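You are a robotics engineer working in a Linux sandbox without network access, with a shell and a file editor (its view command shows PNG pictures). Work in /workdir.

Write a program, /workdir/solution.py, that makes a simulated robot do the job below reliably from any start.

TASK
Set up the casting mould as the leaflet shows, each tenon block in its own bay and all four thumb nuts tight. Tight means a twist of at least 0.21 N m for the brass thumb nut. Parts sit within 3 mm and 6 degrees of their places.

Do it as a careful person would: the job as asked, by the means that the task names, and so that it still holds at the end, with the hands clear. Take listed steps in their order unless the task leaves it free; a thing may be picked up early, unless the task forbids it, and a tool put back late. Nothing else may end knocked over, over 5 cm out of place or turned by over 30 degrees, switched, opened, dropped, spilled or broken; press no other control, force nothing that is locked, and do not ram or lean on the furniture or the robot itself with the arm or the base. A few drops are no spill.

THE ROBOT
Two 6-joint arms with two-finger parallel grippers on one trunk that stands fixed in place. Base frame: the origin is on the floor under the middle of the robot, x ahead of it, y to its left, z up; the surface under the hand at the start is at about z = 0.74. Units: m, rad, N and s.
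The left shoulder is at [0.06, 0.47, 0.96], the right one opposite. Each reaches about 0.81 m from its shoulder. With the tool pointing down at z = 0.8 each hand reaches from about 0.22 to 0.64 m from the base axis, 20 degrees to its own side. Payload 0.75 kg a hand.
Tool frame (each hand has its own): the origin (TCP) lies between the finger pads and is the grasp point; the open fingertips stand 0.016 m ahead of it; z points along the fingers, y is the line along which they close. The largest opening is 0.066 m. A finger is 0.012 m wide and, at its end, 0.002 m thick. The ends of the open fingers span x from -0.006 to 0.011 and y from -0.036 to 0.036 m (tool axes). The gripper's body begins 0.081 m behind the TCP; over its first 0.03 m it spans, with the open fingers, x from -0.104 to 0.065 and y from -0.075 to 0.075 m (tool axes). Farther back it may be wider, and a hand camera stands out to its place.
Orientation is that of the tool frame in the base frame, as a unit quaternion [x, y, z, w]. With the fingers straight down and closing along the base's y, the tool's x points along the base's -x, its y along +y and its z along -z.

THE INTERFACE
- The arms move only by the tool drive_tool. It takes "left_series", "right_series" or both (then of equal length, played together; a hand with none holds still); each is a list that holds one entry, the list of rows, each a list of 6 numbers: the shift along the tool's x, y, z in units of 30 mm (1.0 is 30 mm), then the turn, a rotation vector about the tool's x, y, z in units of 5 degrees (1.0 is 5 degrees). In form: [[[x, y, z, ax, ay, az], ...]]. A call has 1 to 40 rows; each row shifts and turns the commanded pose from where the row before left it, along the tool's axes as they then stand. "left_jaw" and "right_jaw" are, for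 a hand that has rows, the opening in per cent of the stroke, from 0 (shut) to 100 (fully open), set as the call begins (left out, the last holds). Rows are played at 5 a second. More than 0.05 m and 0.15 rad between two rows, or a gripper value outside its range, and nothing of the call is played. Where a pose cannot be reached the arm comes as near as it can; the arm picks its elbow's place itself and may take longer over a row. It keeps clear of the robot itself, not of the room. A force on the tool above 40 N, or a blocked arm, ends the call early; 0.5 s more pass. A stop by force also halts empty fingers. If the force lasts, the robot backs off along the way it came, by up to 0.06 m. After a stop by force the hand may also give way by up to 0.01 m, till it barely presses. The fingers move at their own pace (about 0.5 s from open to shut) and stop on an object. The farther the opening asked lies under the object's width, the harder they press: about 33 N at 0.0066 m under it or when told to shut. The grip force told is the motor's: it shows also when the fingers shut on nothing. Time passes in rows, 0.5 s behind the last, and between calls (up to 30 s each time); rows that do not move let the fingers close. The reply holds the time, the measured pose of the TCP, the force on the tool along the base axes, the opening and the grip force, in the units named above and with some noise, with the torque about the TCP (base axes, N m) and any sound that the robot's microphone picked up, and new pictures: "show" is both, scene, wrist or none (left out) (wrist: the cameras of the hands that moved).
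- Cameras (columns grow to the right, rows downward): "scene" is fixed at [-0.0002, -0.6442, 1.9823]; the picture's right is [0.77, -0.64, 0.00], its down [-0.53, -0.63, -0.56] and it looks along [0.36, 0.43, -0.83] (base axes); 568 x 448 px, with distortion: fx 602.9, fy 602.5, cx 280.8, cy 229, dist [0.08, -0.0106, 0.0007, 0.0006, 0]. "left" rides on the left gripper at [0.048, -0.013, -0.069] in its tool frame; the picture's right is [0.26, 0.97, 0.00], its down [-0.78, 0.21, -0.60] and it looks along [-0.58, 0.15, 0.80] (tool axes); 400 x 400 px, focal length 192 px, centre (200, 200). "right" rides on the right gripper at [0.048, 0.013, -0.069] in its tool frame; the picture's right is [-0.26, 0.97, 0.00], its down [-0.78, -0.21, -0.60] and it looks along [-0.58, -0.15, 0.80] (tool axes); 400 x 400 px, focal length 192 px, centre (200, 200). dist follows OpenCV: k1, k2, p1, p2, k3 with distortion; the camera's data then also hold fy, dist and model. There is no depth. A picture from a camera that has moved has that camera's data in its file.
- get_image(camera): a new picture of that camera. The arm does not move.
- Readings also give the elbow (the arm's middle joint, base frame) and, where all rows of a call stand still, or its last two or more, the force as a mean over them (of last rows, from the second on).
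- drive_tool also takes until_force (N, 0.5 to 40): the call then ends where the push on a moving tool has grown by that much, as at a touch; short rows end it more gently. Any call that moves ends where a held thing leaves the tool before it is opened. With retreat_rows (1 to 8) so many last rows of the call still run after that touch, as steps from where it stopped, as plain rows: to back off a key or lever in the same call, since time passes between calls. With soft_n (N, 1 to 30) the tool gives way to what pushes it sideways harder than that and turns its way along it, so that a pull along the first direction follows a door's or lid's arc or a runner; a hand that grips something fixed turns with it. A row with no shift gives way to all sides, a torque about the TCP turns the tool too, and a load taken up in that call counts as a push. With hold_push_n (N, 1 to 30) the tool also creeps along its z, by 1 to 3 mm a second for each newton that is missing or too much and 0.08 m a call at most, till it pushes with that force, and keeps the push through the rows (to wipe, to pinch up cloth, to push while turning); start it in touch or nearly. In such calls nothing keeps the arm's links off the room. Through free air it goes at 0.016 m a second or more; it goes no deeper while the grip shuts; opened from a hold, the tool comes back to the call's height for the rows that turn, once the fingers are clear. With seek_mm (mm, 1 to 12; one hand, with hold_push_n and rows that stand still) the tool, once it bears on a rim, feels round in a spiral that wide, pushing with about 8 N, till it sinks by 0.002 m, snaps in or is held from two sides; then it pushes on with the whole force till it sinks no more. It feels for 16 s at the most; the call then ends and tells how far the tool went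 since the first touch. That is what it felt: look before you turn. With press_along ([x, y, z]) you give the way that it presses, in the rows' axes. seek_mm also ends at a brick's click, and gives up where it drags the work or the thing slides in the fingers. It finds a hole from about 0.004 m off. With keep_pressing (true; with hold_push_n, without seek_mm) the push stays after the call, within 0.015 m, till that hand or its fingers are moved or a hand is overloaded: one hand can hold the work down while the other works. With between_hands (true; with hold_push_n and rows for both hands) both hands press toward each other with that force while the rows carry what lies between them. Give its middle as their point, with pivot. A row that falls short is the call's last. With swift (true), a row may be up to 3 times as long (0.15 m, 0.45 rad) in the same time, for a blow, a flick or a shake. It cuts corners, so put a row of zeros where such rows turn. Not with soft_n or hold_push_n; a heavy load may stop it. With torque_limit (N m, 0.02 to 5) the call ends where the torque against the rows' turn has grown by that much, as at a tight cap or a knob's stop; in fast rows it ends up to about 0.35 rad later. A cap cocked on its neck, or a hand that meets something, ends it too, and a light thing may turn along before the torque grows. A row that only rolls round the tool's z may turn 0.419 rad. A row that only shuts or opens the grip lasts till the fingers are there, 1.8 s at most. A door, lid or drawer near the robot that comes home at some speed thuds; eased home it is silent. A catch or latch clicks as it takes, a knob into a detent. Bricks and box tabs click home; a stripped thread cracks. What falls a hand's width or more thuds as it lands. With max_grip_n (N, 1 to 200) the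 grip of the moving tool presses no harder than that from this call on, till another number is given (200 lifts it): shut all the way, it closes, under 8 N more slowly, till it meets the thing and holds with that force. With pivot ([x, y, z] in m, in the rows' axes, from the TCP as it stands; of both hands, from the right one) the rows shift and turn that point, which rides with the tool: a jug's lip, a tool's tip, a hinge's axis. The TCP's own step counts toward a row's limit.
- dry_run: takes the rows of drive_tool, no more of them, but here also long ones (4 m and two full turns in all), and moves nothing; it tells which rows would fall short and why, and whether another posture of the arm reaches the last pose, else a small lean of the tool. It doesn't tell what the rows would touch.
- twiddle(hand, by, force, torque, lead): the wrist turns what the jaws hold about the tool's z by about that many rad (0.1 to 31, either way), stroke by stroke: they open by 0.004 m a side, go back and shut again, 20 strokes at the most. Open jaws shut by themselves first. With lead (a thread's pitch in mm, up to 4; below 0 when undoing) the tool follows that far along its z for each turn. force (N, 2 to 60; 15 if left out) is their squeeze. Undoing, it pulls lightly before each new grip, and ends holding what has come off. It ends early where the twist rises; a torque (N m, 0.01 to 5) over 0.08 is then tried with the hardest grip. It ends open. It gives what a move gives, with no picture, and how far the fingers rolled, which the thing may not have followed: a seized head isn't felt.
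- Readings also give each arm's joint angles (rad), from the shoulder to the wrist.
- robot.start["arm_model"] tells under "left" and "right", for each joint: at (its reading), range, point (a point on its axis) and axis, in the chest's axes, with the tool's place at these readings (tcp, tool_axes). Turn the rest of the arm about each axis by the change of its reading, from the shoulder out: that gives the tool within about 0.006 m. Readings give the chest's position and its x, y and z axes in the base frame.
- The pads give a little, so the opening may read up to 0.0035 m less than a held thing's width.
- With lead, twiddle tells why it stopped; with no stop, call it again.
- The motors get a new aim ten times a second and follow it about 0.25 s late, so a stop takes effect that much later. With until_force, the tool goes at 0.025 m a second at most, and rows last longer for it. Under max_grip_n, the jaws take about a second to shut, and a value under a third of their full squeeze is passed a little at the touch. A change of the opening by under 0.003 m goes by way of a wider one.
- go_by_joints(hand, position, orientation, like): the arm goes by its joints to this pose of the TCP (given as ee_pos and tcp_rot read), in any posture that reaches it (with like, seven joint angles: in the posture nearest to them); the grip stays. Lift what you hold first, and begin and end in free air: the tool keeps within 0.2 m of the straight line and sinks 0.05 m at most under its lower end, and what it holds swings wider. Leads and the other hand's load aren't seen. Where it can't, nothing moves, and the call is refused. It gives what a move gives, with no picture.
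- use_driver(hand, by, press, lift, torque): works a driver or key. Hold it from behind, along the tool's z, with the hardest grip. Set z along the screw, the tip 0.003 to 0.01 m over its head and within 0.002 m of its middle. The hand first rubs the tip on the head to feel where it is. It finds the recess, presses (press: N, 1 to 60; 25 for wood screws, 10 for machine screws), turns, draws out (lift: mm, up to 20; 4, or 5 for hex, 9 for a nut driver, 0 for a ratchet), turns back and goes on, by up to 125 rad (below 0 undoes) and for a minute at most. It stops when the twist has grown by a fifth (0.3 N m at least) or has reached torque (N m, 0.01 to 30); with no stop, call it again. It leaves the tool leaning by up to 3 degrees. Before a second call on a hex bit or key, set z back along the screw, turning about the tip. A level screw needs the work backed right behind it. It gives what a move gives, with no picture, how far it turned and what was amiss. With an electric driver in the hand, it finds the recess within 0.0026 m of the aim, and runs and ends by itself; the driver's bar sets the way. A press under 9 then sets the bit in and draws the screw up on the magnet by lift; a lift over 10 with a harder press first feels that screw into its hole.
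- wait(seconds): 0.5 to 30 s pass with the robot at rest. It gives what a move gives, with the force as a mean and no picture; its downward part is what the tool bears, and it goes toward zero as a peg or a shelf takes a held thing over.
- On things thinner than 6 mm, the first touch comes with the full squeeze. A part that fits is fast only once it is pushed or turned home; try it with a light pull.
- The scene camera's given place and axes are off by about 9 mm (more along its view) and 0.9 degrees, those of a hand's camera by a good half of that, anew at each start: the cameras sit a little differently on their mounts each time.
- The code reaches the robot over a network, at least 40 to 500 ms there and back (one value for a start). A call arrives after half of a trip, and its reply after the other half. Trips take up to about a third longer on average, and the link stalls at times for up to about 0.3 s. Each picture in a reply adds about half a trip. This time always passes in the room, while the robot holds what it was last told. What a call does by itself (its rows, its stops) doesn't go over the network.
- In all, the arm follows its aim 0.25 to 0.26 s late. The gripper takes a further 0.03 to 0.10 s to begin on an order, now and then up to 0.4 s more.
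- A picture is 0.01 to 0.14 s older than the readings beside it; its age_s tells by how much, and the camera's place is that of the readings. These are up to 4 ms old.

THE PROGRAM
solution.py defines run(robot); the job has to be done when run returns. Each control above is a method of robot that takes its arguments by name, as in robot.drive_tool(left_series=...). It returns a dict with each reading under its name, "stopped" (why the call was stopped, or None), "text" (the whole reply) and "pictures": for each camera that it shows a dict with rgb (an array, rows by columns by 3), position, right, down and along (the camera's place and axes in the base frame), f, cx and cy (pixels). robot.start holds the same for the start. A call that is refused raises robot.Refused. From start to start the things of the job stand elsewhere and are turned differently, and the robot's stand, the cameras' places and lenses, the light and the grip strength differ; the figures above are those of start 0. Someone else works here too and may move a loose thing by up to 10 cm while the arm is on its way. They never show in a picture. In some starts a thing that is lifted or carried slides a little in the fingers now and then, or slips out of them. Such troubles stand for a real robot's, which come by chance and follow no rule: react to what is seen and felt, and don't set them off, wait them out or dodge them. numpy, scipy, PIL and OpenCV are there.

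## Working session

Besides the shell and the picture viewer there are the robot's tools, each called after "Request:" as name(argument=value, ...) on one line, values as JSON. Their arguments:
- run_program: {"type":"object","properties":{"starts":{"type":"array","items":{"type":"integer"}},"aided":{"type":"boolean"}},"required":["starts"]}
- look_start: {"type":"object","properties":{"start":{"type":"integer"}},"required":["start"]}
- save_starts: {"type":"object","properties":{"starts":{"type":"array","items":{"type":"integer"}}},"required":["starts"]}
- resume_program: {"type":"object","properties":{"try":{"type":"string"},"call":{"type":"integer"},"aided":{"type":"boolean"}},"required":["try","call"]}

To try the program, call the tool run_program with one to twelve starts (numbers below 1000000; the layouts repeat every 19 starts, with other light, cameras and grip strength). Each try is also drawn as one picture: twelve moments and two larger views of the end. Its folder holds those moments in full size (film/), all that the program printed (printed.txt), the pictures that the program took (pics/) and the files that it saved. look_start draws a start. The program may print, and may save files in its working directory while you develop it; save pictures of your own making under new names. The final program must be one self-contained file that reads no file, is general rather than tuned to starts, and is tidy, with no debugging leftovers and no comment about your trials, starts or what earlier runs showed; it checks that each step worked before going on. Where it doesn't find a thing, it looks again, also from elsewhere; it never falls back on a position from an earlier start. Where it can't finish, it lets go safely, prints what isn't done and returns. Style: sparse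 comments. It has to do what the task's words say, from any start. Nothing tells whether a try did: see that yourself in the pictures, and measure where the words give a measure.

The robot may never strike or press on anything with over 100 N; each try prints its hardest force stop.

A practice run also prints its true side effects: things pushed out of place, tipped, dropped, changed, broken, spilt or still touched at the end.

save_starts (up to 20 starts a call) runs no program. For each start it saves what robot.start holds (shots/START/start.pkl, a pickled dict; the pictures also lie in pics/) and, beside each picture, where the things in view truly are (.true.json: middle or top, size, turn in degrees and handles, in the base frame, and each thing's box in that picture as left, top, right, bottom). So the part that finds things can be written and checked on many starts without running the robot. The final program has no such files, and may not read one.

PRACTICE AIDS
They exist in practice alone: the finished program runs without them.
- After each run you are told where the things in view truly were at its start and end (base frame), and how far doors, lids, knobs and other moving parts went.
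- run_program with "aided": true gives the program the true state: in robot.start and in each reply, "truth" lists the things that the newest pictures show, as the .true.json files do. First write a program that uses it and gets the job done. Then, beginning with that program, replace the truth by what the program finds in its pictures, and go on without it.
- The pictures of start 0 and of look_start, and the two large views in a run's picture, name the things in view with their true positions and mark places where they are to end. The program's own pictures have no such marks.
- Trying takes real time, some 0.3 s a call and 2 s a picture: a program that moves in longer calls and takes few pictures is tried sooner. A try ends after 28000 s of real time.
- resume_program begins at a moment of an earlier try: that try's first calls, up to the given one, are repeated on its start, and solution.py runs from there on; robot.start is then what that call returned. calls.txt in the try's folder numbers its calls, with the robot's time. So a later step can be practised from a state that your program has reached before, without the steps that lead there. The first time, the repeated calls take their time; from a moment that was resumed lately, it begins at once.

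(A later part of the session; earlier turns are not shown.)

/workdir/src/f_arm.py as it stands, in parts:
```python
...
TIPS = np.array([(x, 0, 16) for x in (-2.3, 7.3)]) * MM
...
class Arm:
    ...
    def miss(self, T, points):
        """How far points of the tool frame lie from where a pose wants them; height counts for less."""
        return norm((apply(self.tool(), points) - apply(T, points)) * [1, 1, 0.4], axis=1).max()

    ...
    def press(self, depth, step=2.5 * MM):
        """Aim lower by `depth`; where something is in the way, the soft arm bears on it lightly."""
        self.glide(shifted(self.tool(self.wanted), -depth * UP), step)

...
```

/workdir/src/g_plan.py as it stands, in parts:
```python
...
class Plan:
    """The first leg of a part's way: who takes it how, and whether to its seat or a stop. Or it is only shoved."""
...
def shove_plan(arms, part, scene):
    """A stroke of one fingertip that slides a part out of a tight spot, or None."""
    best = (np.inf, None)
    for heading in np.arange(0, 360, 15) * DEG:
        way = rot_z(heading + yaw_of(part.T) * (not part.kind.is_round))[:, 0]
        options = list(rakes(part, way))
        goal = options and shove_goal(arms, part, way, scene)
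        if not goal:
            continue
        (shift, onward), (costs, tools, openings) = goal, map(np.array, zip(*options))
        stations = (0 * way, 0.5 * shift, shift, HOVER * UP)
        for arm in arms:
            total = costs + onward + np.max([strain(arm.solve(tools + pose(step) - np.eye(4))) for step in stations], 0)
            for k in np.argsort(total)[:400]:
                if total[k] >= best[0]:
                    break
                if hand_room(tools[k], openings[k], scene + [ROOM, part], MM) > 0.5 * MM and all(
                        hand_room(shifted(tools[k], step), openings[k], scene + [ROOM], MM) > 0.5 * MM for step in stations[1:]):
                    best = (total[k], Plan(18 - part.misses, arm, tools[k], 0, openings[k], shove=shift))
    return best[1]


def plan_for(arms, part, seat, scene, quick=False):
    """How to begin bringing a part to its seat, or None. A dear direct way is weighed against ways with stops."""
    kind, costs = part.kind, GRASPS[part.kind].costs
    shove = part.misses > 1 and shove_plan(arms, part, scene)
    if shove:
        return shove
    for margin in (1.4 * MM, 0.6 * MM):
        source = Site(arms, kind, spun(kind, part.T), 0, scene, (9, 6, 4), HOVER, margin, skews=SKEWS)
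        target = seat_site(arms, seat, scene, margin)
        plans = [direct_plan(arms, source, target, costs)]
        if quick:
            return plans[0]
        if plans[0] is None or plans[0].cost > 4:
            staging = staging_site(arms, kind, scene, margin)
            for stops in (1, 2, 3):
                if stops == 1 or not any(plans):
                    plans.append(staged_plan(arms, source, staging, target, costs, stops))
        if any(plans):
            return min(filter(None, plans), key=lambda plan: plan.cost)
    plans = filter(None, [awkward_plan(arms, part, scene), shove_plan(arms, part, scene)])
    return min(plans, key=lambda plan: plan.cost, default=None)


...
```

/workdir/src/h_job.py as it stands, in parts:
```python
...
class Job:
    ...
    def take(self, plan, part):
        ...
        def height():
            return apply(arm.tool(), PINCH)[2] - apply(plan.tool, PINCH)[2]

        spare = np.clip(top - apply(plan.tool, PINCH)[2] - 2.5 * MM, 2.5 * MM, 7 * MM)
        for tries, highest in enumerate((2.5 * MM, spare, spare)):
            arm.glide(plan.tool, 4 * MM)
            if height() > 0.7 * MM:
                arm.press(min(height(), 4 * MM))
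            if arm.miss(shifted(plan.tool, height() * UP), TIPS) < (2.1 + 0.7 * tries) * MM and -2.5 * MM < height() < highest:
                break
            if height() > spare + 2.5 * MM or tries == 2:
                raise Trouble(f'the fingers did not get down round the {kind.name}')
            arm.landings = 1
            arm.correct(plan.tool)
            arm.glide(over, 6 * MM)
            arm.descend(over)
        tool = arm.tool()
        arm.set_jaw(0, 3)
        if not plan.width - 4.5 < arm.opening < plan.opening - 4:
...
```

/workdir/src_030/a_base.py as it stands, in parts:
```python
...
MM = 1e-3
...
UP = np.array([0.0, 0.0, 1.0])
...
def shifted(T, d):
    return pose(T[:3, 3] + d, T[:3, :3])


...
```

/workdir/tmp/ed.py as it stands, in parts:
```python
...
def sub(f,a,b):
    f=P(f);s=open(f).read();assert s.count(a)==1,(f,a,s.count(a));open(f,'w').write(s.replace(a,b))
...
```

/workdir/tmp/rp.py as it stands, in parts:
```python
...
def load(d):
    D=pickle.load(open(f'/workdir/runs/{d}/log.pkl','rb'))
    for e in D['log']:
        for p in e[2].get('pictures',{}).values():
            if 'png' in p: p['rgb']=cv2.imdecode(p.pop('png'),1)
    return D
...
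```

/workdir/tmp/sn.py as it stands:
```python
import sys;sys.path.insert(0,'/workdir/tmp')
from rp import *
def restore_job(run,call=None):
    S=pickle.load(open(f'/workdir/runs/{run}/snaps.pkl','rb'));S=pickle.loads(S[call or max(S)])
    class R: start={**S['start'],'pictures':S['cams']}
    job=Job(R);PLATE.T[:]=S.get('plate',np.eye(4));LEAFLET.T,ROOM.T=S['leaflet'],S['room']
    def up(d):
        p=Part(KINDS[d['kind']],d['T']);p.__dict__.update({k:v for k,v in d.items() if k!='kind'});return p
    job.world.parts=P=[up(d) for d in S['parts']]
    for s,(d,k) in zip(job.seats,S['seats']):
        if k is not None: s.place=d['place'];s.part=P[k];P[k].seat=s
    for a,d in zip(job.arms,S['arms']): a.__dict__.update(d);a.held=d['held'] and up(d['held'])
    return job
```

```bash
cd /workdir; cat src/d_parts.py
```

```text
# ---------------------------------------------------------------- the mould and its parts
# The working frame has its origin on the tray under the middle of the base plate as it first lies, with its axes.

TABLE_Z, TRAY_HEIGHT = -12 * MM, 0.752
PLATE_TOP, RECESS_FLOOR, WALL_TOP, STUD_TOP = 22, 17, 64, 100
# Heights of a nut's middle where it rests on the start of the thread, and where it bears on its washer.
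NUT_START, NUT_DOWN = 100.3, 92.6
STUDS = [(x, y) for x in (96, -96) for y in (42, -42)]
SLOTS = (69, 23, -23, -69)
RACK_Y, BAY_RACK, END_RACK, BAR_RACK = 255, (-98, -53, -8, 37), (86, 133), (-149, -205)
LEAFLET_LEAN = rot_y(30 * DEG)


def furniture():
    plate = Shape().span((-112, 112), (-108, 108), (0, PLATE_TOP), 'plate')
    for y in (-83, 83):
        plate.recess((0, y), PLATE_TOP, (167.2, 17.2))
    for x in (-46, 0, 46):
        plate.recess((x, 47), PLATE_TOP, (34, 47))
    studs = [Shape().cylinder(xy, (PLATE_TOP, PLATE_TOP + 4), 15.5, 'steel', 0.4)
             .cylinder(xy, (PLATE_TOP, 76), 7.4, 'shank', 1, (0, 1))
             .cylinder(xy, (76, STUD_TOP - 0.5), 7.4, 'steel', 1, (0, 1)) for xy in STUDS]
    tray = Shape().span((-125, 165.3), (-380, 380), (-12, 0), 'tray')
    tray.span((156.7, 165.3), (-380, 380), (0, 20.2), 'tray')
    clips, rails = Shape(), Shape()
    for x, thickness in [(x, 10) for x in BAY_RACK] + [(x, 16) for x in END_RACK]:
        for side, along in itertools.product((-1, 1), (-55, 55)):
            clips.box((x + side * (thickness / 2 + 3.5), RACK_Y + along, 5), (5, 16, 10), 'tray', 0)
    for x in (-45, 75):
        rails.span((x - 6, x + 6), (-222, -132), (0, 10), 'tray', 0)
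    leaflet = Shape().box(LEAFLET_LEAN @ [1, 0, 149], (2, 421, 298), 'paper', 1, LEAFLET_LEAN)
    leaflet.box(LEAFLET_LEAN @ [22, 0, 160], (40, 410, 240), 'paper', 0, LEAFLET_LEAN)
    leaflet.span((5, 190), (-210, 210), (-5, -1), 'paper', 0)
    table = Shape().span((-420, 400), (-740, 600), (-60, -12), 'table', 0)
    mould = np.eye(4)
    return [Body(shape) for shape in (table, tray, leaflet, clips, rails)] + [Body(shape, mould) for shape in [plate] + studs]


FURNITURE = furniture()
TABLE, TRAY, LEAFLET, CLIPS, RAILS, PLATE, *STUD_BODIES = FURNITURE
LEAFLET.T = pose((0.2, 0, -7 * MM))
LANDMARKS = [TRAY, PLATE] + STUD_BODIES


class Kind:
    """A sort of part. Its x is the long side and its z points up in the mould; sizes are in mm.

    `turns` leave it looking the same, `rests` are the other ways in which it can lie, and a round part has a
    `profile` of radius and height, from the top down."""

    def __init__(self, name, count, hue, size, shape, turns, rests, profile=None):
        self.name, self.count, self.hue, self.shape, self.is_round = name, count, hue, shape, profile is not None
        self.half = np.array(size) * MM / 2
        self.quarter = np.sort(self.half)[1:].prod()
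        self.turns, self.rests = [pose(R=R) for R in turns], [np.eye(3)] + rests
        if self.is_round:
            profile = np.array(profile) * MM
            self.skin, self.normals, self.areas = self.round_skin(profile)
            self.rim = np.array([(r * np.cos(a), r * np.sin(a), z) for a in np.arange(0, 360, 15) * DEG for r, z in profile])
        else:
            self.skin, self.normals, self.areas = self.box_skin()
            self.rim = self.half * np.vstack([np.linspace(CORNERS[i], CORNERS[j], 3 + 20 * (i ^ j == 4))
                                              for i, j in BOX_EDGES])

    def box_skin(self):
        counts = np.round(self.half / (3 * MM)).astype(int).clip(3, 14)
        ticks = [(np.arange(n) + 0.5) / n * 2 - 1 for n in counts]
        rows = []
        for axis, side in itertools.product(range(3), (-1, 1)):
            grid = list(itertools.product(*[[side] if k == axis else ticks[k] for k in range(3)]))
            area = 4 * self.half.prod() / self.half[axis] / len(grid)
            rows += [(self.half * g, side * np.eye(3)[axis], area) for g in grid]
        return [np.array(column) for column in zip(*rows)]

    @staticmethod
    def round_skin(profile):
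        line, rows = np.vstack([(0, profile[0, 1]), profile, (0, profile[-1, 1])]), []
        for start, step in zip(line, np.diff(line, axis=0)):
            for share, a in itertools.product((0.3, 0.8) if step[0] > 0 else (0.22, 0.72), np.arange(16) * np.pi / 8):
                (r, z), out, (dr, dz) = start + share * step, np.array([np.cos(a), np.sin(a), 0]), unit(step)
                rows.append((r * out + z * UP, dr * UP - dz * out, np.pi * r * norm(step) / 16))
        return [np.array(column) for column in zip(*rows)]

    def upright(self, T):
        """The equivalent pose whose z points most nearly up."""
        return max((T @ turn for turn in self.turns), key=lambda U: U[2, 2] + 1e-6 * np.trace(U[:3, :3].T @ T[:3, :3]))

    def nearest(self, T, to):
        """The equivalent pose that is turned least from another."""
        T = max((T @ turn for turn in self.turns), key=lambda U: (U[:3, :3] * to[:3, :3]).sum(0)[2 * self.is_round:].sum())
        if self.is_round:
            between = T[:3, :3].T @ to[:3, :3]
            T = T @ pose(R=rot_z(np.arctan2(between[1, 0] - between[0, 1], between[0, 0] + between[1, 1])))
        return T

    def depth(self, R):
        """How far the part reaches below its middle."""
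        return -(R[..., 2, :] @ self.rim.T).min(-1)


def kinds():
    flips, side = [np.eye(3), rot_x(np.pi), rot_y(np.pi), rot_z(np.pi)], rot_x(np.pi / 2)
    blocks = [Kind(f'{colour} tenon block', 1, colour, (45, 32, 32), Shape(3.4).box((0, 0, 0), (43.8, 30.8, 30.8), colour),
                   flips, [rot_y(np.pi / 2)]) for colour in ('red', 'green', 'blue')]
    end = Shape().span((-83, 83), (-8, 1.6), (-23, 23), 'yellow')
    cuts = [83] + [x + side * 5.5 for x in SLOTS for side in (1, -1)] + [-83]
    for ends in zip(cuts[::2], cuts[1::2]):
        end.span(ends, (1.6, 8), (-23, 23), 'yellow')
    bar = Shape().box((0, 0, 0), (220, 24, 12), 'alu').hole((96, 0), (-6, 6), 8.8).hole((-96, 0), (-6, 6), 8.8)
    washer = Shape().cylinder((0, 0), (-4.5, 4.5), 22, 'red').hole((0, 0), (-4.5, 4.5), 9)
    nut = Shape().cylinder((0, 0), (-2, 8), 30, 'brass').cylinder((0, 0), (-8, -2), 15, 'brass').hole((0, 0), (-8, 8), 8.5)
    return blocks + [
        Kind('end wall', 2, 'gold', (166, 16, 46), end, flips[::2], [side, side.T]),
        Kind('bay wall', 4, 'pale', (161, 10, 42), Shape().box((0, 0, 0), (161, 10, 42), 'white'), flips, [side]),
        Kind('clamp bar', 2, 'pale', (220, 24, 12), bar, flips, [side]),
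        Kind('washer', 4, 'red', (22, 22, 9), washer, flips[:2], [side], [(11, 4.5), (11, -4.5)]),
        Kind('thumb nut', 4, 'gold', (30, 30, 16), nut, flips[:1], [side, flips[1], rot_x(39 * DEG)],
             [(15, 8), (15, -2), (7.5, -8)])]


KINDS = kinds()
*BLOCKS, END_WALL, BAY_WALL, BAR, WASHER, NUT = KINDS


class Part(Body):
    def __init__(self, kind, T):
        super().__init__(kind.shape, T)
        self.kind, self.views, self.fit, self.racked, self.seat, self.misses = kind, [], 0.0, False, None, 0


def placed(x, y, z, yaw=0):
    return pose(np.array([x, y, z]) * MM, rot_z(yaw * DEG))


class Seat:
    """A part's place in the mould. `entry` is how far above it the part first meets its hole, slot or stud."""

    def __init__(self, kind, place, entry):
        self.kind, self.home, self.entry, self.part = kind, place, entry * MM, None
        self.clear()

    def clear(self):
        """`stage` counts what was done to a nut: run down, and tightened."""
        if self.part:
            self.part.seat = None
        self.place, self.part, self.stage = self.home.copy(), None, 0

    @property
    def T(self):
        return PLATE.T @ self.place

    def __str__(self):
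        return '{} at ({:.0f}, {:.0f}) mm on the plate'.format(self.kind.name, *self.home[:2, 3] / MM)


def leaflet_steps():
    sunk = PLATE_TOP - RECESS_FLOOR
    return [
        [Seat(kind, placed(x, 47, RECESS_FLOOR + 16, 90), sunk) for kind, x in zip(BLOCKS[::-1], (46, 0, -46))],
        [Seat(END_WALL, placed(0, y, RECESS_FLOOR + 23, yaw), sunk) for y, yaw in ((-83, 0), (83, 180))],
        [Seat(BAY_WALL, placed(x, 0, PLATE_TOP + 21, 90), RECESS_FLOOR + 46 - PLATE_TOP) for x in SLOTS],
        [Seat(BAR, placed(0, y, WALL_TOP + 6), STUD_TOP - WALL_TOP) for y in (42, -42)],
        [Seat(WASHER, placed(x, y, WALL_TOP + 16.5), STUD_TOP - WALL_TOP - 12) for x, y in STUDS],
        [Seat(NUT, placed(x, y, NUT_START), STUD_TOP + 8 - NUT_START) for x, y in STUDS]]


RACKED = ([(BAY_WALL, placed(x, RACK_Y, 21, 90)) for x in BAY_RACK]
          + [(END_WALL, placed(x, RACK_Y, 23, 90)) for x in END_RACK]
          + [(BAR, placed(15, y, 16)) for y in BAR_RACK])


# The hand behind its fingers: rail, camera, camera housing and wrist, each with its spans in x, y, z and a pitch (mm).
HAND_BOXES = (((-20, 25), (-76, 76), (-111, -81), 11), ((25, 66), (-24, 24), (-91, -69), 7),
              ((-106, -20), (-30, 30), (-150, -94), 17), ((-55, 36), (-36, 36), (-240, -111), 24))
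HAND_BULK = Shape()
for *spans, _ in HAND_BOXES:
    HAND_BULK.span(*spans, 'black', 0)
LINK = Shape().span((-50, 50), (-50, 50), (-40, 340), 'black', 0)


def finger_sections(opening):
    """Cross-sections of the finger on the +y side, from its tip back: z, half width, inner y, outer y (mm)."""
    return np.array([(16, 4.8, 0, 2), (-26, 16, 2, 21), (-48, 28, 4, 26), (-81, 22, 6, 26)]) + [0, 0, opening / 2, opening / 2]


def hand_points(opening):
    """Points all over the hand, in the tool frame, for an opening in mm."""
    sections, points = finger_sections(opening), []
    for z in np.r_[16:-10:-2.5, -10:-82:-6]:
        half, inner, outer = (np.interp(-z, -sections[:, 0], column) for column in sections.T[1:])
        across = np.linspace(-half - np.interp(-z, (-8, 6), (0, 3.5)), half, 5)
        ring = [(x, y) for x in across for y in (inner, outer)] + [(x, (inner + outer) / 2) for x in across[::4]]
        points += [(2.5 + x, side * y, z) for x, y in ring for side in (-1, 1)]
    for x, y, z, pitch in HAND_BOXES:
        ticks = [np.linspace(*ends, int((ends[1] - ends[0]) / pitch) + 2) for ends in (x, y, z)]
        points += [p for p in itertools.product(*ticks) if p[0] in x or p[1] in y or p[2] in z]
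    return np.array(points) * MM


def fingers(opening):
    """The fingers as they hide things from the hand's camera."""
    shape, sections = Shape(), finger_sections(opening)
    for side, k in itertools.product((-1, 1), range(3)):
        shape.hull([(2.5 + x, side * y, z) for z, half, inner, outer in sections[k:k + 2]
                    for x in (-half, half) for y in (inner - 0.3, outer)], 'black')
    return shape


def hand_shape(opening):
    """The whole hand, with some room to spare round its bulk."""
    shape = fingers(opening)
    for *spans, _ in HAND_BOXES:
        shape.span(*(np.array(spans) + [-6, 6]), 'black', 0)
    return shape
```

```bash
cd /workdir; cat tmp/hp.py; cat tmp/z_log.py | head -120
```

```text
from sn import *
run,a,b,h=sys.argv[1],int(sys.argv[2]),int(sys.argv[3]),1
D=pickle.load(open(f'/workdir/runs/{run}/log.pkl','rb'));L=D['log']
lk=[l for l in D['looks'] if l['call']<=a and l['arm']=='right'][-1]
job=restore_job(sys.argv[4]);arm=job.arms[1];arm.errors=L[a-1][4][1][1]
q0=lk['view']['q']
for n in range(a,b+1):
    nm,k,r,_,A=L[n-1]
    if nm!='drive_tool' or 'right_series' not in k: continue
    q=arm.angles(r);T=lk['tool']@inv(forward(q0+arm.errors[:6]))@forward(q+arm.errors[:6]);Ta=lk['tool']@inv(forward(q0+arm.errors[:6]))@forward(A[1][0]+arm.errors[:6]);w=r['right_grip_width']/2
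    tips=apply(T,np.array([(x,s*w*1e3,16) for s in (-1,1) for x in (-2.3,7.3)])*MM)*1e3
    P=hand_at(T,w*2e3);d=np.array([clearance(p,FURNITURE) for p in P]);kk=d.argmin()
    print(n,len(k['right_series'][0]),'q',q.round(2),'low tips',[tips[i:i+2][tips[i:i+2,2].argmin()].round(1).tolist() for i in (0,2)],'aimz %.0f'%((Ta[2,3]-T[2,3])*1e3),'F',np.round(r['right_wrist_force']).astype(int),'clr %.1f'%(d[kk]*1e3),(hand_at(np.eye(4),w*2e3)[kk]*1e3).round(0),(P[kk]*1e3).round(0))

import pickle, time as _t, traceback, functools
np.set_printoptions(suppress=True,linewidth=200,precision=2)
class Tap:
    """dev only: logs every call"""
    def __init__(s,r): s.r=r;s.start=r.start;s.Refused=r.Refused;s.log=[];s.tag='';s.time=0
    def __getattr__(s,n):
        def f(**k):
            if s.time>G.get('cap',9e9): raise TimeoutError('cap')
            o=getattr(s.r,n)(**k);s.time=o.get('time') or s.time
            c=dict(o)
            if o.get('pictures'): c['pictures']={m:{a:b for a,b in p.items() if a!='rgb'} for m,p in o['pictures'].items()}
            s.log.append((n,k,c,s.tag,[(a.aim.copy(),a.errors.copy()) for a in s.__dict__.get('arms',[])]));return o
        return f
    def save(s,**extra): pickle.dump(dict(log=s.log,start=s.start,**extra),open('log.pkl','wb'))
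def pack(v): return dict(png=cv2.imencode('.png',v.rgb.astype(np.uint8))[1],T=v.T,focus=v.focus,centre=v.centre,dist=v.dist,q=getattr(v,'q',None),opening=getattr(v,'opening',None),hand=[h.T for h in v.hand],other=getattr(v,'other',None))
TR=[];LOOKS=[];G={}
def note(*a): TR.append('%d t%.0f '%(len(G['R'].log),G['R'].time)+' '.join(str(x) for x in a))
def mm(x,n=1): return (np.asarray(x)*1e3).round(n).tolist()
def gp(A,B): g=gap(A,B);return '%s%s'%(mm(g[:3]),(g[3:]/DEG).round(1).tolist())
def hook(cls,name,before=None,after=None):
    f=getattr(cls,name)
    def g(s,*a,**k):
        if before: before(s,*a,**k)
        r=f(s,*a,**k)
        if after: after(s,r,*a,**k)
        return r
    setattr(cls,name,g)
def _look(job,V,*arms,**kw):
    arm=arms[0];h=arm.held;n=len(LOOKS)
    for v,a in zip(V,arms):
        v.other=job.other(a).opening;H=[b.held for b in job.arms if b.held]
        LOOKS.append(dict(call=len(G['R'].log),view=pack(v),arm=a.name,leaflet=LEAFLET.T,plate=PLATE.T.copy(),parts=[(KINDS.index(p.kind),p.T,p.seat is not None) for p in job.world.parts],held=(KINDS.index(H[0].kind),H[0].T) if H else None,tool=a.tool(),grip=a.grip))
    dr=[norm(a.tool()[:3,3]-(inv(a.drift)@a.tool())[:3,3]) for a in arms]
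    note(' look#%d'%n,'cam',np.round(G['cam'][-len(arms):],2).tolist(),'dr',mm(dr),'pl',mm(PLATE.T[:2,3])+[round(float(yaw_of(PLATE.T)/DEG),1)],*(('held'+G['J'],gp(G.get('grip',arm.grip),arm.grip),'at',mm(h.T[:3,3]),'w%.1f'%arm.opening) if h else ()))
hook(Job,'look',lambda j,a,*b,**kw:G.update(grip=a.grip),_look)
hook(Arm,'place_view',after=lambda s,r,*a:G.setdefault('cam',[]).append(r[1]))
hook(Arm,'miss',after=lambda s,r,*a:G.setdefault('m',[]).append(float(round(r*1e3,1))))
hook(Arm,'land',lambda s,*a,**k:G.update(m=[]),lambda s,r,*a,**k:note(' land',G['m']))
hook(Job,'peck',after=lambda s,r,arm,seat,mouth,k:note('  peck',k%4,gp(mouth,arm.tool()@arm.grip)))
hook(Job,'slide_in',lambda s,arm,seat,*a:note('  sunk',mm(s.sunk(arm,seat))),lambda s,r,arm,seat,*a:r and note('  in',mm(s.sunk(arm,seat))))
hook(Job,'hang_in',lambda s,arm,seat,*a:note('  sunk',mm(s.sunk(arm,seat))),lambda s,r,arm,seat,g,mouth,*a:note('  in' if r else '  out',mm(s.sunk(arm,seat)),'y',mm(gap(mouth,arm.tool()@arm.grip)[1]),'sway',mm(s.sway[arm])))
hook(Job,'hand_over',lambda s,g,seat:note('HAND OVER',g.name),lambda s,r,g,seat:note(' handed',r,mm(apply(inv(s.other(g).grip),PINCH)),'w%.1f'%s.other(g).opening))
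hook(Job,'follow_slots',after=lambda s,r,seat,v:note('  slots',mm(seat.T[:2,3]),'%.2f'%(yaw_of(seat.T)/DEG-90),[gp(e.T,e.part.T) for e in s.steps[1]]))
hook(Job,'check_seat',after=lambda s,r,seat,*a:(seat.part and (G.get('insp') or seat.kind is END_WALL and any(b.part for b in s.steps[2]))) or note(' SEATED' if seat.part else ' NOT SEATED',seat,G.pop('J',''),'' if seat.part else gp(seat.T,seat.kind.nearest(a[0].T,seat.T))+' fit%.2f'%a[0].fit))
hook(Job,'search',lambda s,k,*a:note('search',k.name),lambda s,r,k,*a:note(' searched',[(mm(p.T[:3,3],0),round(tilt_of(p.T)/DEG),round(p.fit,2)) for p in s.world.loose(k)]))
hook(World,'judge',after=lambda s,r,p,v,f,T:G.update(J='%s%s'%(np.round(f,2).tolist(),r.round(2).tolist())))
hook(Job,'recover',lambda s:note('recover'))
hook(Job,'watch',after=lambda s,r,arm,sights,*p:note(' watch',len(r),mm(r[-1].camera(r[-1].q)[0][:3,3],0)))
hook(Job,'fill',lambda s,seat:snap(s,str(seat)))
def _choose(j,r,seat):
    p,part=r;note('plan',part.kind.name,mm(part.T[:3,3],0),'tilt%.0f'%(tilt_of(part.T)/DEG),p.arm.name,'c%.1f'%p.cost,'lean%.0f'%np.degrees(np.arccos(min(1,-p.tool[2,2]))),mm(apply(inv(part.T)@p.tool,PINCH),0),'direct' if p.direct else 'stop' if p.shove is None else 'SHOVE%s o%d'%(mm(p.shove,0),p.opening))
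hook(Job,'choose',after=_choose)
hook(World,'confirm',lambda s,p,v:G.update(T=p.T),lambda s,r,p,v:note(' confirm',r,'fit%.2f'%p.fit,gp(G['T'],p.kind.nearest(p.T,G['T']))))
hook(Job,'take',after=lambda s,r,plan,part:note(' taken',gp(inv(plan.tool)@G['pT'],plan.arm.grip)),before=lambda s,plan,part:G.update(pT=part.T))
hook(Job,'insert',lambda s,arm,seat:note('insert',seat))
hook(Job,'put_down',lambda s,*a:note('put down'))
_T0=Trouble.__init__
def _tr(s,*a): _T0(s,*a);note('TROUBLE',*[str(x).replace('stopped: stopped','stopped').replace('the force on the tool passed its limit at','FORCE')[:80] for x in a])
Trouble.__init__=_tr
SNAPS={};RESUME=None
def pk(p): return dict(kind=KINDS.index(p.kind),**{k:v for k,v in p.__dict__.items() if k not in('kind','shape','views','seat')})
def snap(job,name=''):
    seats=[s for st in job.steps for s in st];P=job.world.parts
    SNAPS[len(G['R'].log)]=pickle.dumps(dict(name=name,plate=PLATE.T.copy(),leaflet=LEAFLET.T,room=ROOM.T,parts=[pk(p) for p in P],seats=[({k:v for k,v in s.__dict__.items() if k not in('kind','part')},P.index(s.part) if s.part in P else None) for s in seats],
        arms=[{**{k:v for k,v in a.__dict__.items() if k not in('robot','held','reply','other','view')},'held':a.held and pk(a.held)} for a in job.arms],start={k:v for k,v in G['R'].start.items() if k!='pictures'},cams={n:{**p,'rgb':np.zeros((2,2,3),np.uint8)} for n,p in G['R'].start['pictures'].items()}))
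    note('SNAP',name)
def up(d):
    p=Part(KINDS[d['kind']],d['T']);p.__dict__.update({k:v for k,v in d.items() if k!='kind'});return p
def unsnap(job,S):
    PLATE.T[:]=S.get('plate',np.eye(4));LEAFLET.T,ROOM.T=S['leaflet'],S['room'];job.world.parts=P=[up(d) for d in S['parts']]
    for s,(d,k) in zip([s for st in job.steps for s in st],S['seats']):
        s.__dict__.update({a:b for a,b in d.items() if a not in('entry',) and (k is not None or s.kind is not NUT)})
        if k is not None: s.part=P[k];P[k].seat=s
    for a,d in zip(job.arms,S['arms']): a.__dict__.update(d);a.held=d['held'] and up(d['held']);a.unanchored=np.inf
def session(robot,body):
    R=Tap(robot);G['R']=R
    if RESUME:
        S=pickle.loads(RESUME);R.start={**S['start'],'pictures':S['cams']}
    job=Job(R);R.arms=job.arms;t=_t.process_time()
    if RESUME: unsnap(job,S)
    import builtins;globals()['print']=lambda *a,**k:None if k else note('PRINT',*a)
    try: body(job)
    except Exception as e: note(traceback.format_exc()[-900:]);builtins.print('EXC',repr(e))
    builtins.print('seated',sum(s.part is not None for st in job.steps for s in st),'stages',[s.stage for s in job.steps[-1]],'troubles',sum('TROUBLE' in l for l in TR),'cpu %.0f'%(_t.process_time()-t))
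    R.save(looks=LOOKS,views=[pack(v) for v in G.get('V',[])]);open('trace.txt','w').write('\n'.join(TR)+'\n');pickle.dump(SNAPS,open('snaps.pkl','wb'))
hook(Job,'survey',after=lambda j,V:(G.update(V=V),note('survey',[len(a.fixes) for a in j.arms],[len(j.world.loose(k)) for k in KINDS])))

def _tw(a,r):
    x=a.reply;n=a.name;G['tw']='tw%.2f Mz%.2f F%s w%.1f g%.0f'%(r,x[n+'_torque'][2],np.round(x[n+'_wrist_force']).astype(int).tolist(),a.opening,x[n+'_grip_force']);G['tp']=apply(a.tool(),PINCH)
    G['tw']+=' '.join(l for l in x['text'].split('\n') if not l.startswith(('left','right','time','chest')))
hook(Arm,'twist',after=_tw)
def _turn(j,r,st,att,jaw,**k):
    spot=st.seat.T[:3,3]+4*MM*UP;note('  turn',len(att)-1,jaw,G['tw'],'end',mm(G['tp']-spot),'back',mm(apply(st.arm.tool(),PINCH)-spot))
hook(Job,'sweep',after=_turn)
hook(Job,'straddle',after=lambda j,r,st,a:note('  straddled veer',mm(st.veer),'idle %.2f'%st.idle))
hook(Job,'gauge',after=lambda j,r,a,s:note('  gap',mm(r,2),mm(s.part.T[:2,3]-s.T[:2,3])))
hook(Stroke,'__init__',after=lambda s,r,*a:note('NUT',s.arm.name[0].upper(),'/%.0f'%np.degrees(np.arccos(min(1,-s.long[0][2,2]))),'arc%.0f'%((len(s.long)-1)*7.5)))
hook(Job,'run_down',lambda s,seat:snap(s,'run '+str(seat)))
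hook(Job,'tighten',lambda s,seat:snap(s,'tighten '+str(seat)),lambda s,r,seat:note('NUT twist %.2f'%seat.twist,[x.stage for x in s.steps[-1]]))
hook(Job,'inspect',lambda s:G.update(insp=1),lambda s,r:G.update(insp=0))
```

```bash
cd /workdir/tmp; export OPENBLAS_NUM_THREADS=1; python hp.py 035_start42 33 44 035_start42 2>&1 | cut -c1-220; python hp.py 035_start42 105 111 035_start42 2>&1 | cut -c1-220; python - <<'E'
import pickle
L=pickle.load(open('/workdir/runs/035_start42/log.pkl','rb'))['log']
for n in range(106,112): print(n+1,L[n][2].get('right_grip_width'),L[n][1].get('right_jaw'))
E
```

```text
Traceback (most recent call last):
  File "/workdir/tmp/hp.py", line 5, in <module>
    job=restore_job(sys.argv[4]);arm=job.arms[1];arm.errors=L[a-1][4][1][1]
  File "/workdir/tmp/sn.py", line 4, in restore_job
    S=pickle.load(open(f'/workdir/runs/{run}/snaps.pkl','rb'));S=pickle.loads(S[call or max(S)])
                                                                                        ~~~^^^
ValueError: max() iterable argument is empty
Traceback (most recent call last):
  File "/workdir/tmp/hp.py", line 5, in <module>
    job=restore_job(sys.argv[4]);arm=job.arms[1];arm.errors=L[a-1][4][1][1]
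  File "/workdir/tmp/sn.py", line 4, in restore_job
    S=pickle.load(open(f'/workdir/runs/{run}/snaps.pkl','rb'));S=pickle.loads(S[call or max(S)])
                                                                                        ~~~^^^
ValueError: max() iterable argument is empty
107 0.0422 None
108 0.0422 None
109 0.0422 None
110 0.0002 0.0
111 0.0427 63.86748743113575
112 0.0427 None
```

```bash
cd /workdir/tmp; export OPENBLAS_NUM_THREADS=1; python hp.py 035_start42 33 44 030_start42 2>&1 | cut -c1-220; python hp.py 035_start42 105 111 030_start42 2>&1 | cut -c1-220;  python hp.py 035_start42 84 95 030_start42 2>&1 | cut -c1-220; grep -i -A30 "truly\|true" ../runs/035_start42/*.txt | grep -i nut | head
```

```text
33 6 q [ 0.3   1.16  0.7  -0.04  0.66  0.25] low tips [[193.9, -306.3, 7.7], [188.0, -264.8, 10.8]] aimz 45 F [-20  -6   5] clr 6.6 [13. 33. -7.] [ 168. -256.   26.]
34 6 q [ 0.3   1.16  0.7  -0.04  0.66  0.27] low tips [[193.2, -305.1, 6.4], [187.9, -263.5, 9.9]] aimz 12 F [-21  -8   6] clr 5.9 [13. 33. -7.] [ 168. -255.   25.]
35 3 q [ 0.3   1.18  0.7  -0.04  0.64  0.27] low tips [[194.2, -304.5, -0.6], [188.8, -262.9, 3.0]] aimz 20 F [-18  -6   6] clr 1.0 [ 14.  35. -10.] [ 166. -253.   21.]
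36 2 q [ 0.3   1.18  0.7  -0.04  0.63  0.27] low tips [[195.7, -303.9, -1.9], [190.4, -262.3, 1.8]] aimz 10 F [-10  -3   8] clr 1.3 [ 17. -32. -22.] [ 166. -320.   21.]
37 3 q [ 0.3   1.16  0.72 -0.04  0.65  0.26] low tips [[190.1, -307.5, 2.0], [184.8, -265.9, 5.4]] aimz 2 F [26  9 -9] clr 0.7 [13. 33. -7.] [ 165. -257.   21.]
38 6 q [ 0.3   1.16  0.71 -0.04  0.66  0.26] low tips [[191.4, -304.8, 4.9], [185.7, -263.2, 8.2]] aimz 28 F [-14  -5   5] clr 3.4 [13. 28. -7.] [ 167. -260.   23.]
39 3 q [ 0.3   1.18  0.7  -0.04  0.64  0.27] low tips [[194.3, -305.1, 0.4], [188.8, -263.5, 3.8]] aimz 17 F [-16  -5   8] clr 1.4 [ 14.  35. -10.] [ 166. -254.   21.]
40 2 q [ 0.3   1.18  0.7  -0.04  0.63  0.27] low tips [[195.2, -304.7, -1.1], [189.7, -263.1, 2.4]] aimz 8 F [-16  -6  10] clr 1.6 [ 14.  35. -10.] [ 167. -254.   20.]
41 3 q [ 0.3   1.16  0.72 -0.04  0.66  0.27] low tips [[189.9, -308.2, 1.8], [184.8, -266.5, 5.1]] aimz 1 F [17  4 -7] clr 0.6 [13. 33. -7.] [ 165. -258.   21.]
42 6 q [ 0.3   1.16  0.72 -0.04  0.66  0.26] low tips [[189.9, -304.9, 3.9], [184.2, -263.3, 7.2]] aimz 27 F [-20  -6   5] clr 1.8 [13. 32. -4.] [ 167. -256.   21.]
43 3 q [ 0.3   1.18  0.7  -0.04  0.65  0.27] low tips [[193.1, -305.0, 0.0], [187.7, -263.4, 3.5]] aimz 16 F [-17  -6   7] clr 0.8 [14. 34. -9.] [ 166. -254.   21.]
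44 2 q [ 0.3   1.18  0.69 -0.04  0.64  0.27] low tips [[194.8, -304.4, -0.5], [189.5, -262.8, 3.1]] aimz 5 F [-12  -5   8] clr 1.6 [ 14.  35. -10.] [ 167. -253.   21.]
105 1 q [ 0.29  1.12  0.68 -0.04  0.74 -2.88] low tips [[192.7, -267.8, 46.7], [198.0, -309.6, 43.7]] aimz 11 F [-7 -2  2] clr 30.0 [ -2. -21.  16.] [ 193. -268.   47.]
106 6 q [ 0.29  1.18  0.67 -0.05  0.69 -2.88] low tips [[191.1, -268.1, 10.0], [196.2, -309.9, 6.9]] aimz 47 F [-16  -5   6] clr 4.9 [-12. -33.  -7.] [ 169. -260.   23.]
107 6 q [ 0.3   1.18  0.68 -0.04  0.69 -2.87] low tips [[189.9, -266.6, 8.8], [194.9, -308.4, 5.5]] aimz 13 F [-21  -6   6] clr 3.4 [-12. -33.  -7.] [ 168. -258.   22.]
108 3 q [ 0.3   1.19  0.67 -0.05  0.68 -2.87] low tips [[190.9, -266.4, 3.5], [196.1, -308.2, 0.3]] aimz 18 F [-19  -6   7] clr 0.5 [-13. -35. -10.] [ 166. -257.   19.]
109 2 q [ 0.3   1.2   0.67 -0.05  0.67 -2.87] low tips [[191.7, -266.4, 2.7], [196.9, -308.2, -0.5]] aimz 10 F [-18  -5   8] clr 1.0 [-16.  40. -22.] [ 166. -333.   21.]
110 3 q [ 0.29  1.2   0.67 -0.05  0.66 -2.87] low tips [[196.7, -289.3, 1.8], [196.7, -289.5, 1.8]] aimz 6 F [-6 -2  5] clr 1.5 [-14. -16. -16.] [ 166. -278.   21.]
111 2 q [ 0.29  1.2   0.67 -0.05  0.66 -2.86] low tips [[194.2, -268.6, 2.5], [199.1, -310.9, -0.9]] aimz 7 F [-4 -1  5] clr 0.8 [-14. -23. -16.] [ 166. -272.   21.]
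84 6 q [ 0.3   1.18  0.68 -0.09  0.7  -2.81] low tips [[190.1, -267.8, 10.0], [193.8, -309.6, 7.0]] aimz 46 F [-17  -6   4] clr 4.5 [-12. -33.  -7.] [ 168. -259.   24.]
85 6 q [ 0.3   1.18  0.68 -0.09  0.7  -2.8 ] low tips [[189.7, -266.4, 10.1], [193.4, -308.3, 7.0]] aimz 12 F [-19  -4   4] clr 4.3 [-12. -33.  -7.] [ 168. -257.   24.]
86 3 q [ 0.3   1.19  0.67 -0.09  0.68 -2.81] low tips [[191.6, -267.0, 5.0], [195.5, -308.9, 1.9]] aimz 17 F [-19  -6   8] clr 1.6 [-13. -35. -10.] [ 167. -257.   21.]
87 2 q [ 0.3   1.2   0.66 -0.09  0.68 -2.81] low tips [[192.9, -266.6, 3.3], [196.8, -308.4, 0.3]] aimz 9 F [-12  -4   6] clr 1.2 [-16.  40. -22.] [ 165. -332.   21.]
88 3 q [ 0.3   1.18  0.69 -0.09  0.7  -2.81] low tips [[187.0, -268.9, 5.6], [190.8, -310.7, 2.9]] aimz 3 F [28  8 -9] clr 0.0 [-12. -33.  -7.] [ 165. -260.   19.]
89 6 q [ 0.3   1.18  0.68 -0.09  0.71 -2.8 ] low tips [[187.0, -267.3, 6.9], [190.6, -309.2, 3.9]] aimz 28 F [-21  -8   4] clr 0.6 [-12. -33.  -7.] [ 165. -258.   21.]
90 3 q [ 0.3   1.19  0.66 -0.09  0.7  -2.8 ] low tips [[190.3, -266.5, 5.7], [194.1, -308.3, 2.8]] aimz 15 F [-18  -5   8] clr 1.4 [-13. -28. -10.] [ 166. -262.   21.]
91 2 q [ 0.3   1.2   0.65 -0.09  0.7  -2.81] low tips [[192.3, -267.6, 3.8], [196.1, -309.5, 0.9]] aimz 7 F [-17  -6   9] clr 2.1 [-16.  40. -22.] [ 165. -333.   22.]
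92 3 q [ 0.3   1.17  0.69 -0.08  0.7  -2.82] low tips [[186.8, -267.9, 6.8], [190.6, -309.8, 3.8]] aimz 0 F [23  7 -8] clr 0.4 [-12. -28.  -7.] [ 166. -264.   20.]
93 6 q [ 0.3   1.17  0.69 -0.08  0.7  -2.81] low tips [[187.1, -265.3, 8.0], [190.9, -307.1, 4.9]] aimz 26 F [-16  -4   6] clr 1.3 [-12. -28.  -7.] [ 166. -262.   21.]
94 3 q [ 0.3   1.19  0.67 -0.09  0.69 -2.81] low tips [[190.2, -266.1, 5.9], [194.0, -307.9, 2.8]] aimz 13 F [-18  -6   9] clr 1.4 [-13. -28. -10.] [ 166. -262.   21.]
95 2 q [ 0.3   1.2   0.66 -0.09  0.68 -2.81] low tips [[191.8, -265.7, 4.0], [195.7, -307.5, 1.0]] aimz 6 F [-17  -6  12] clr 1.6 [-13. -35. -10.] [ 167. -255.   20.]
../runs/035_start42/printed.txt-t82 TROUBLE the fingers did not get down round the thumb nut
../runs/035_start42/printed.txt-t97 plan thumb nut [188.0, -284.0, -4.0] tilt0 right c20.4 lean43 [-4.0, -1.0, 3.0] stop
../runs/035_start42/printed.txt-t118 TROUBLE the fingers did not get down round the thumb nut
../runs/035_start42/printed.txt-t129 plan thumb nut [188.0, -284.0, -4.0] tilt0 right c20.4 lean46 [-5.0, -1.0, 3.0] stop
../runs/035_start42/printed.txt-t149 TROUBLE the fingers did not get down round the thumb nut
../runs/035_start42/printed.txt-t158 plan thumb nut [188.0, -284.0, -5.0] tilt0 right c18.7 lean36 [-3.0, -1.0, 10.0] stop
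../runs/035_start42/printed.txt-t191 TROUBLE the fingers did not get down round the thumb nut
../runs/035_start42/printed.txt-t202 plan thumb nut [189.0, -287.0, -4.0] tilt0 right c17.9 lean36 [-4.0, -2.0, 10.0] stop
../runs/035_start42/printed.txt-t225 TROUBLE the fingers did not close on the thumb nut
../runs/035_start42/trace.txt-44 t82 TROUBLE the fingers did not get down round the thumb nut
```

```bash
cd /workdir/tmp; cat ed.py; python - <<'E'
from ed import *
sub('h_job',"""            if arm.miss(shifted(plan.tool, height() * UP), TIPS) < (2.1 + 0.7 * tries) * MM and -2.5 * MM < height() < highest:
                break
""","""            if plan.cost > 10:
                arm.press(np.clip(2 * height(), 0, 6 * MM))
                break
            if arm.miss(shifted(plan.tool, height() * UP), TIPS) < (2.1 + 0.7 * tries) * MM and -2.5 * MM < height() < highest:
                break
""")
sub('g_plan',"Plan(18 - part.misses, arm,","Plan(22 if part.kind is NUT else 18, arm,")
sub('g_plan',"shove = part.misses > 1 and","shove = part.misses > (3 if kind is NUT else 1) and")
E
cd ..; grep -n "TROUBLE\|SEATED\|SNAP" runs/030_start32/trace.txt | cut -c1-150 | sed -n 1,200p | grep -v "SNAP\| SEATED" | head -60
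```

```text
import os
def P(f): return f if os.path.exists(f) else '/workdir/src/%s.py'%f
def sub(f,a,b):
    f=P(f);s=open(f).read();assert s.count(a)==1,(f,a,s.count(a));open(f,'w').write(s.replace(a,b))
def cut(f,a,z,b):
    f=P(f);s=open(f).read();assert s.count(a)==1,(f,a,s.count(a));i=s.index(a);j=s.index(z,i+1) if z else len(s);open(f,'w').write(s[:i]+b+s[j:])
278:401 t693 TROUBLE the clamp bar does not go in
362:533 t911 TROUBLE the clamp bar does not go in
446:662 t1130 TROUBLE the washer cannot be put in as it is held
640:945 t1772 TROUBLE the left arm stopped in row 7 (left hand): the held thing left the tool; the com
699:1028 t1999 TROUBLE the left arm stopped in row 12 (left hand): the held thing left the tool; the co
710:1042 t2032 TROUBLE the left arm stopped in row 27 (left hand): the held thing left the tool; the co
721:1057 t2064 TROUBLE the left arm stopped in row 25 (left hand): the held thing left the tool; the co
826:1178 t2386 TROUBLE the nut does not show on its stud
```

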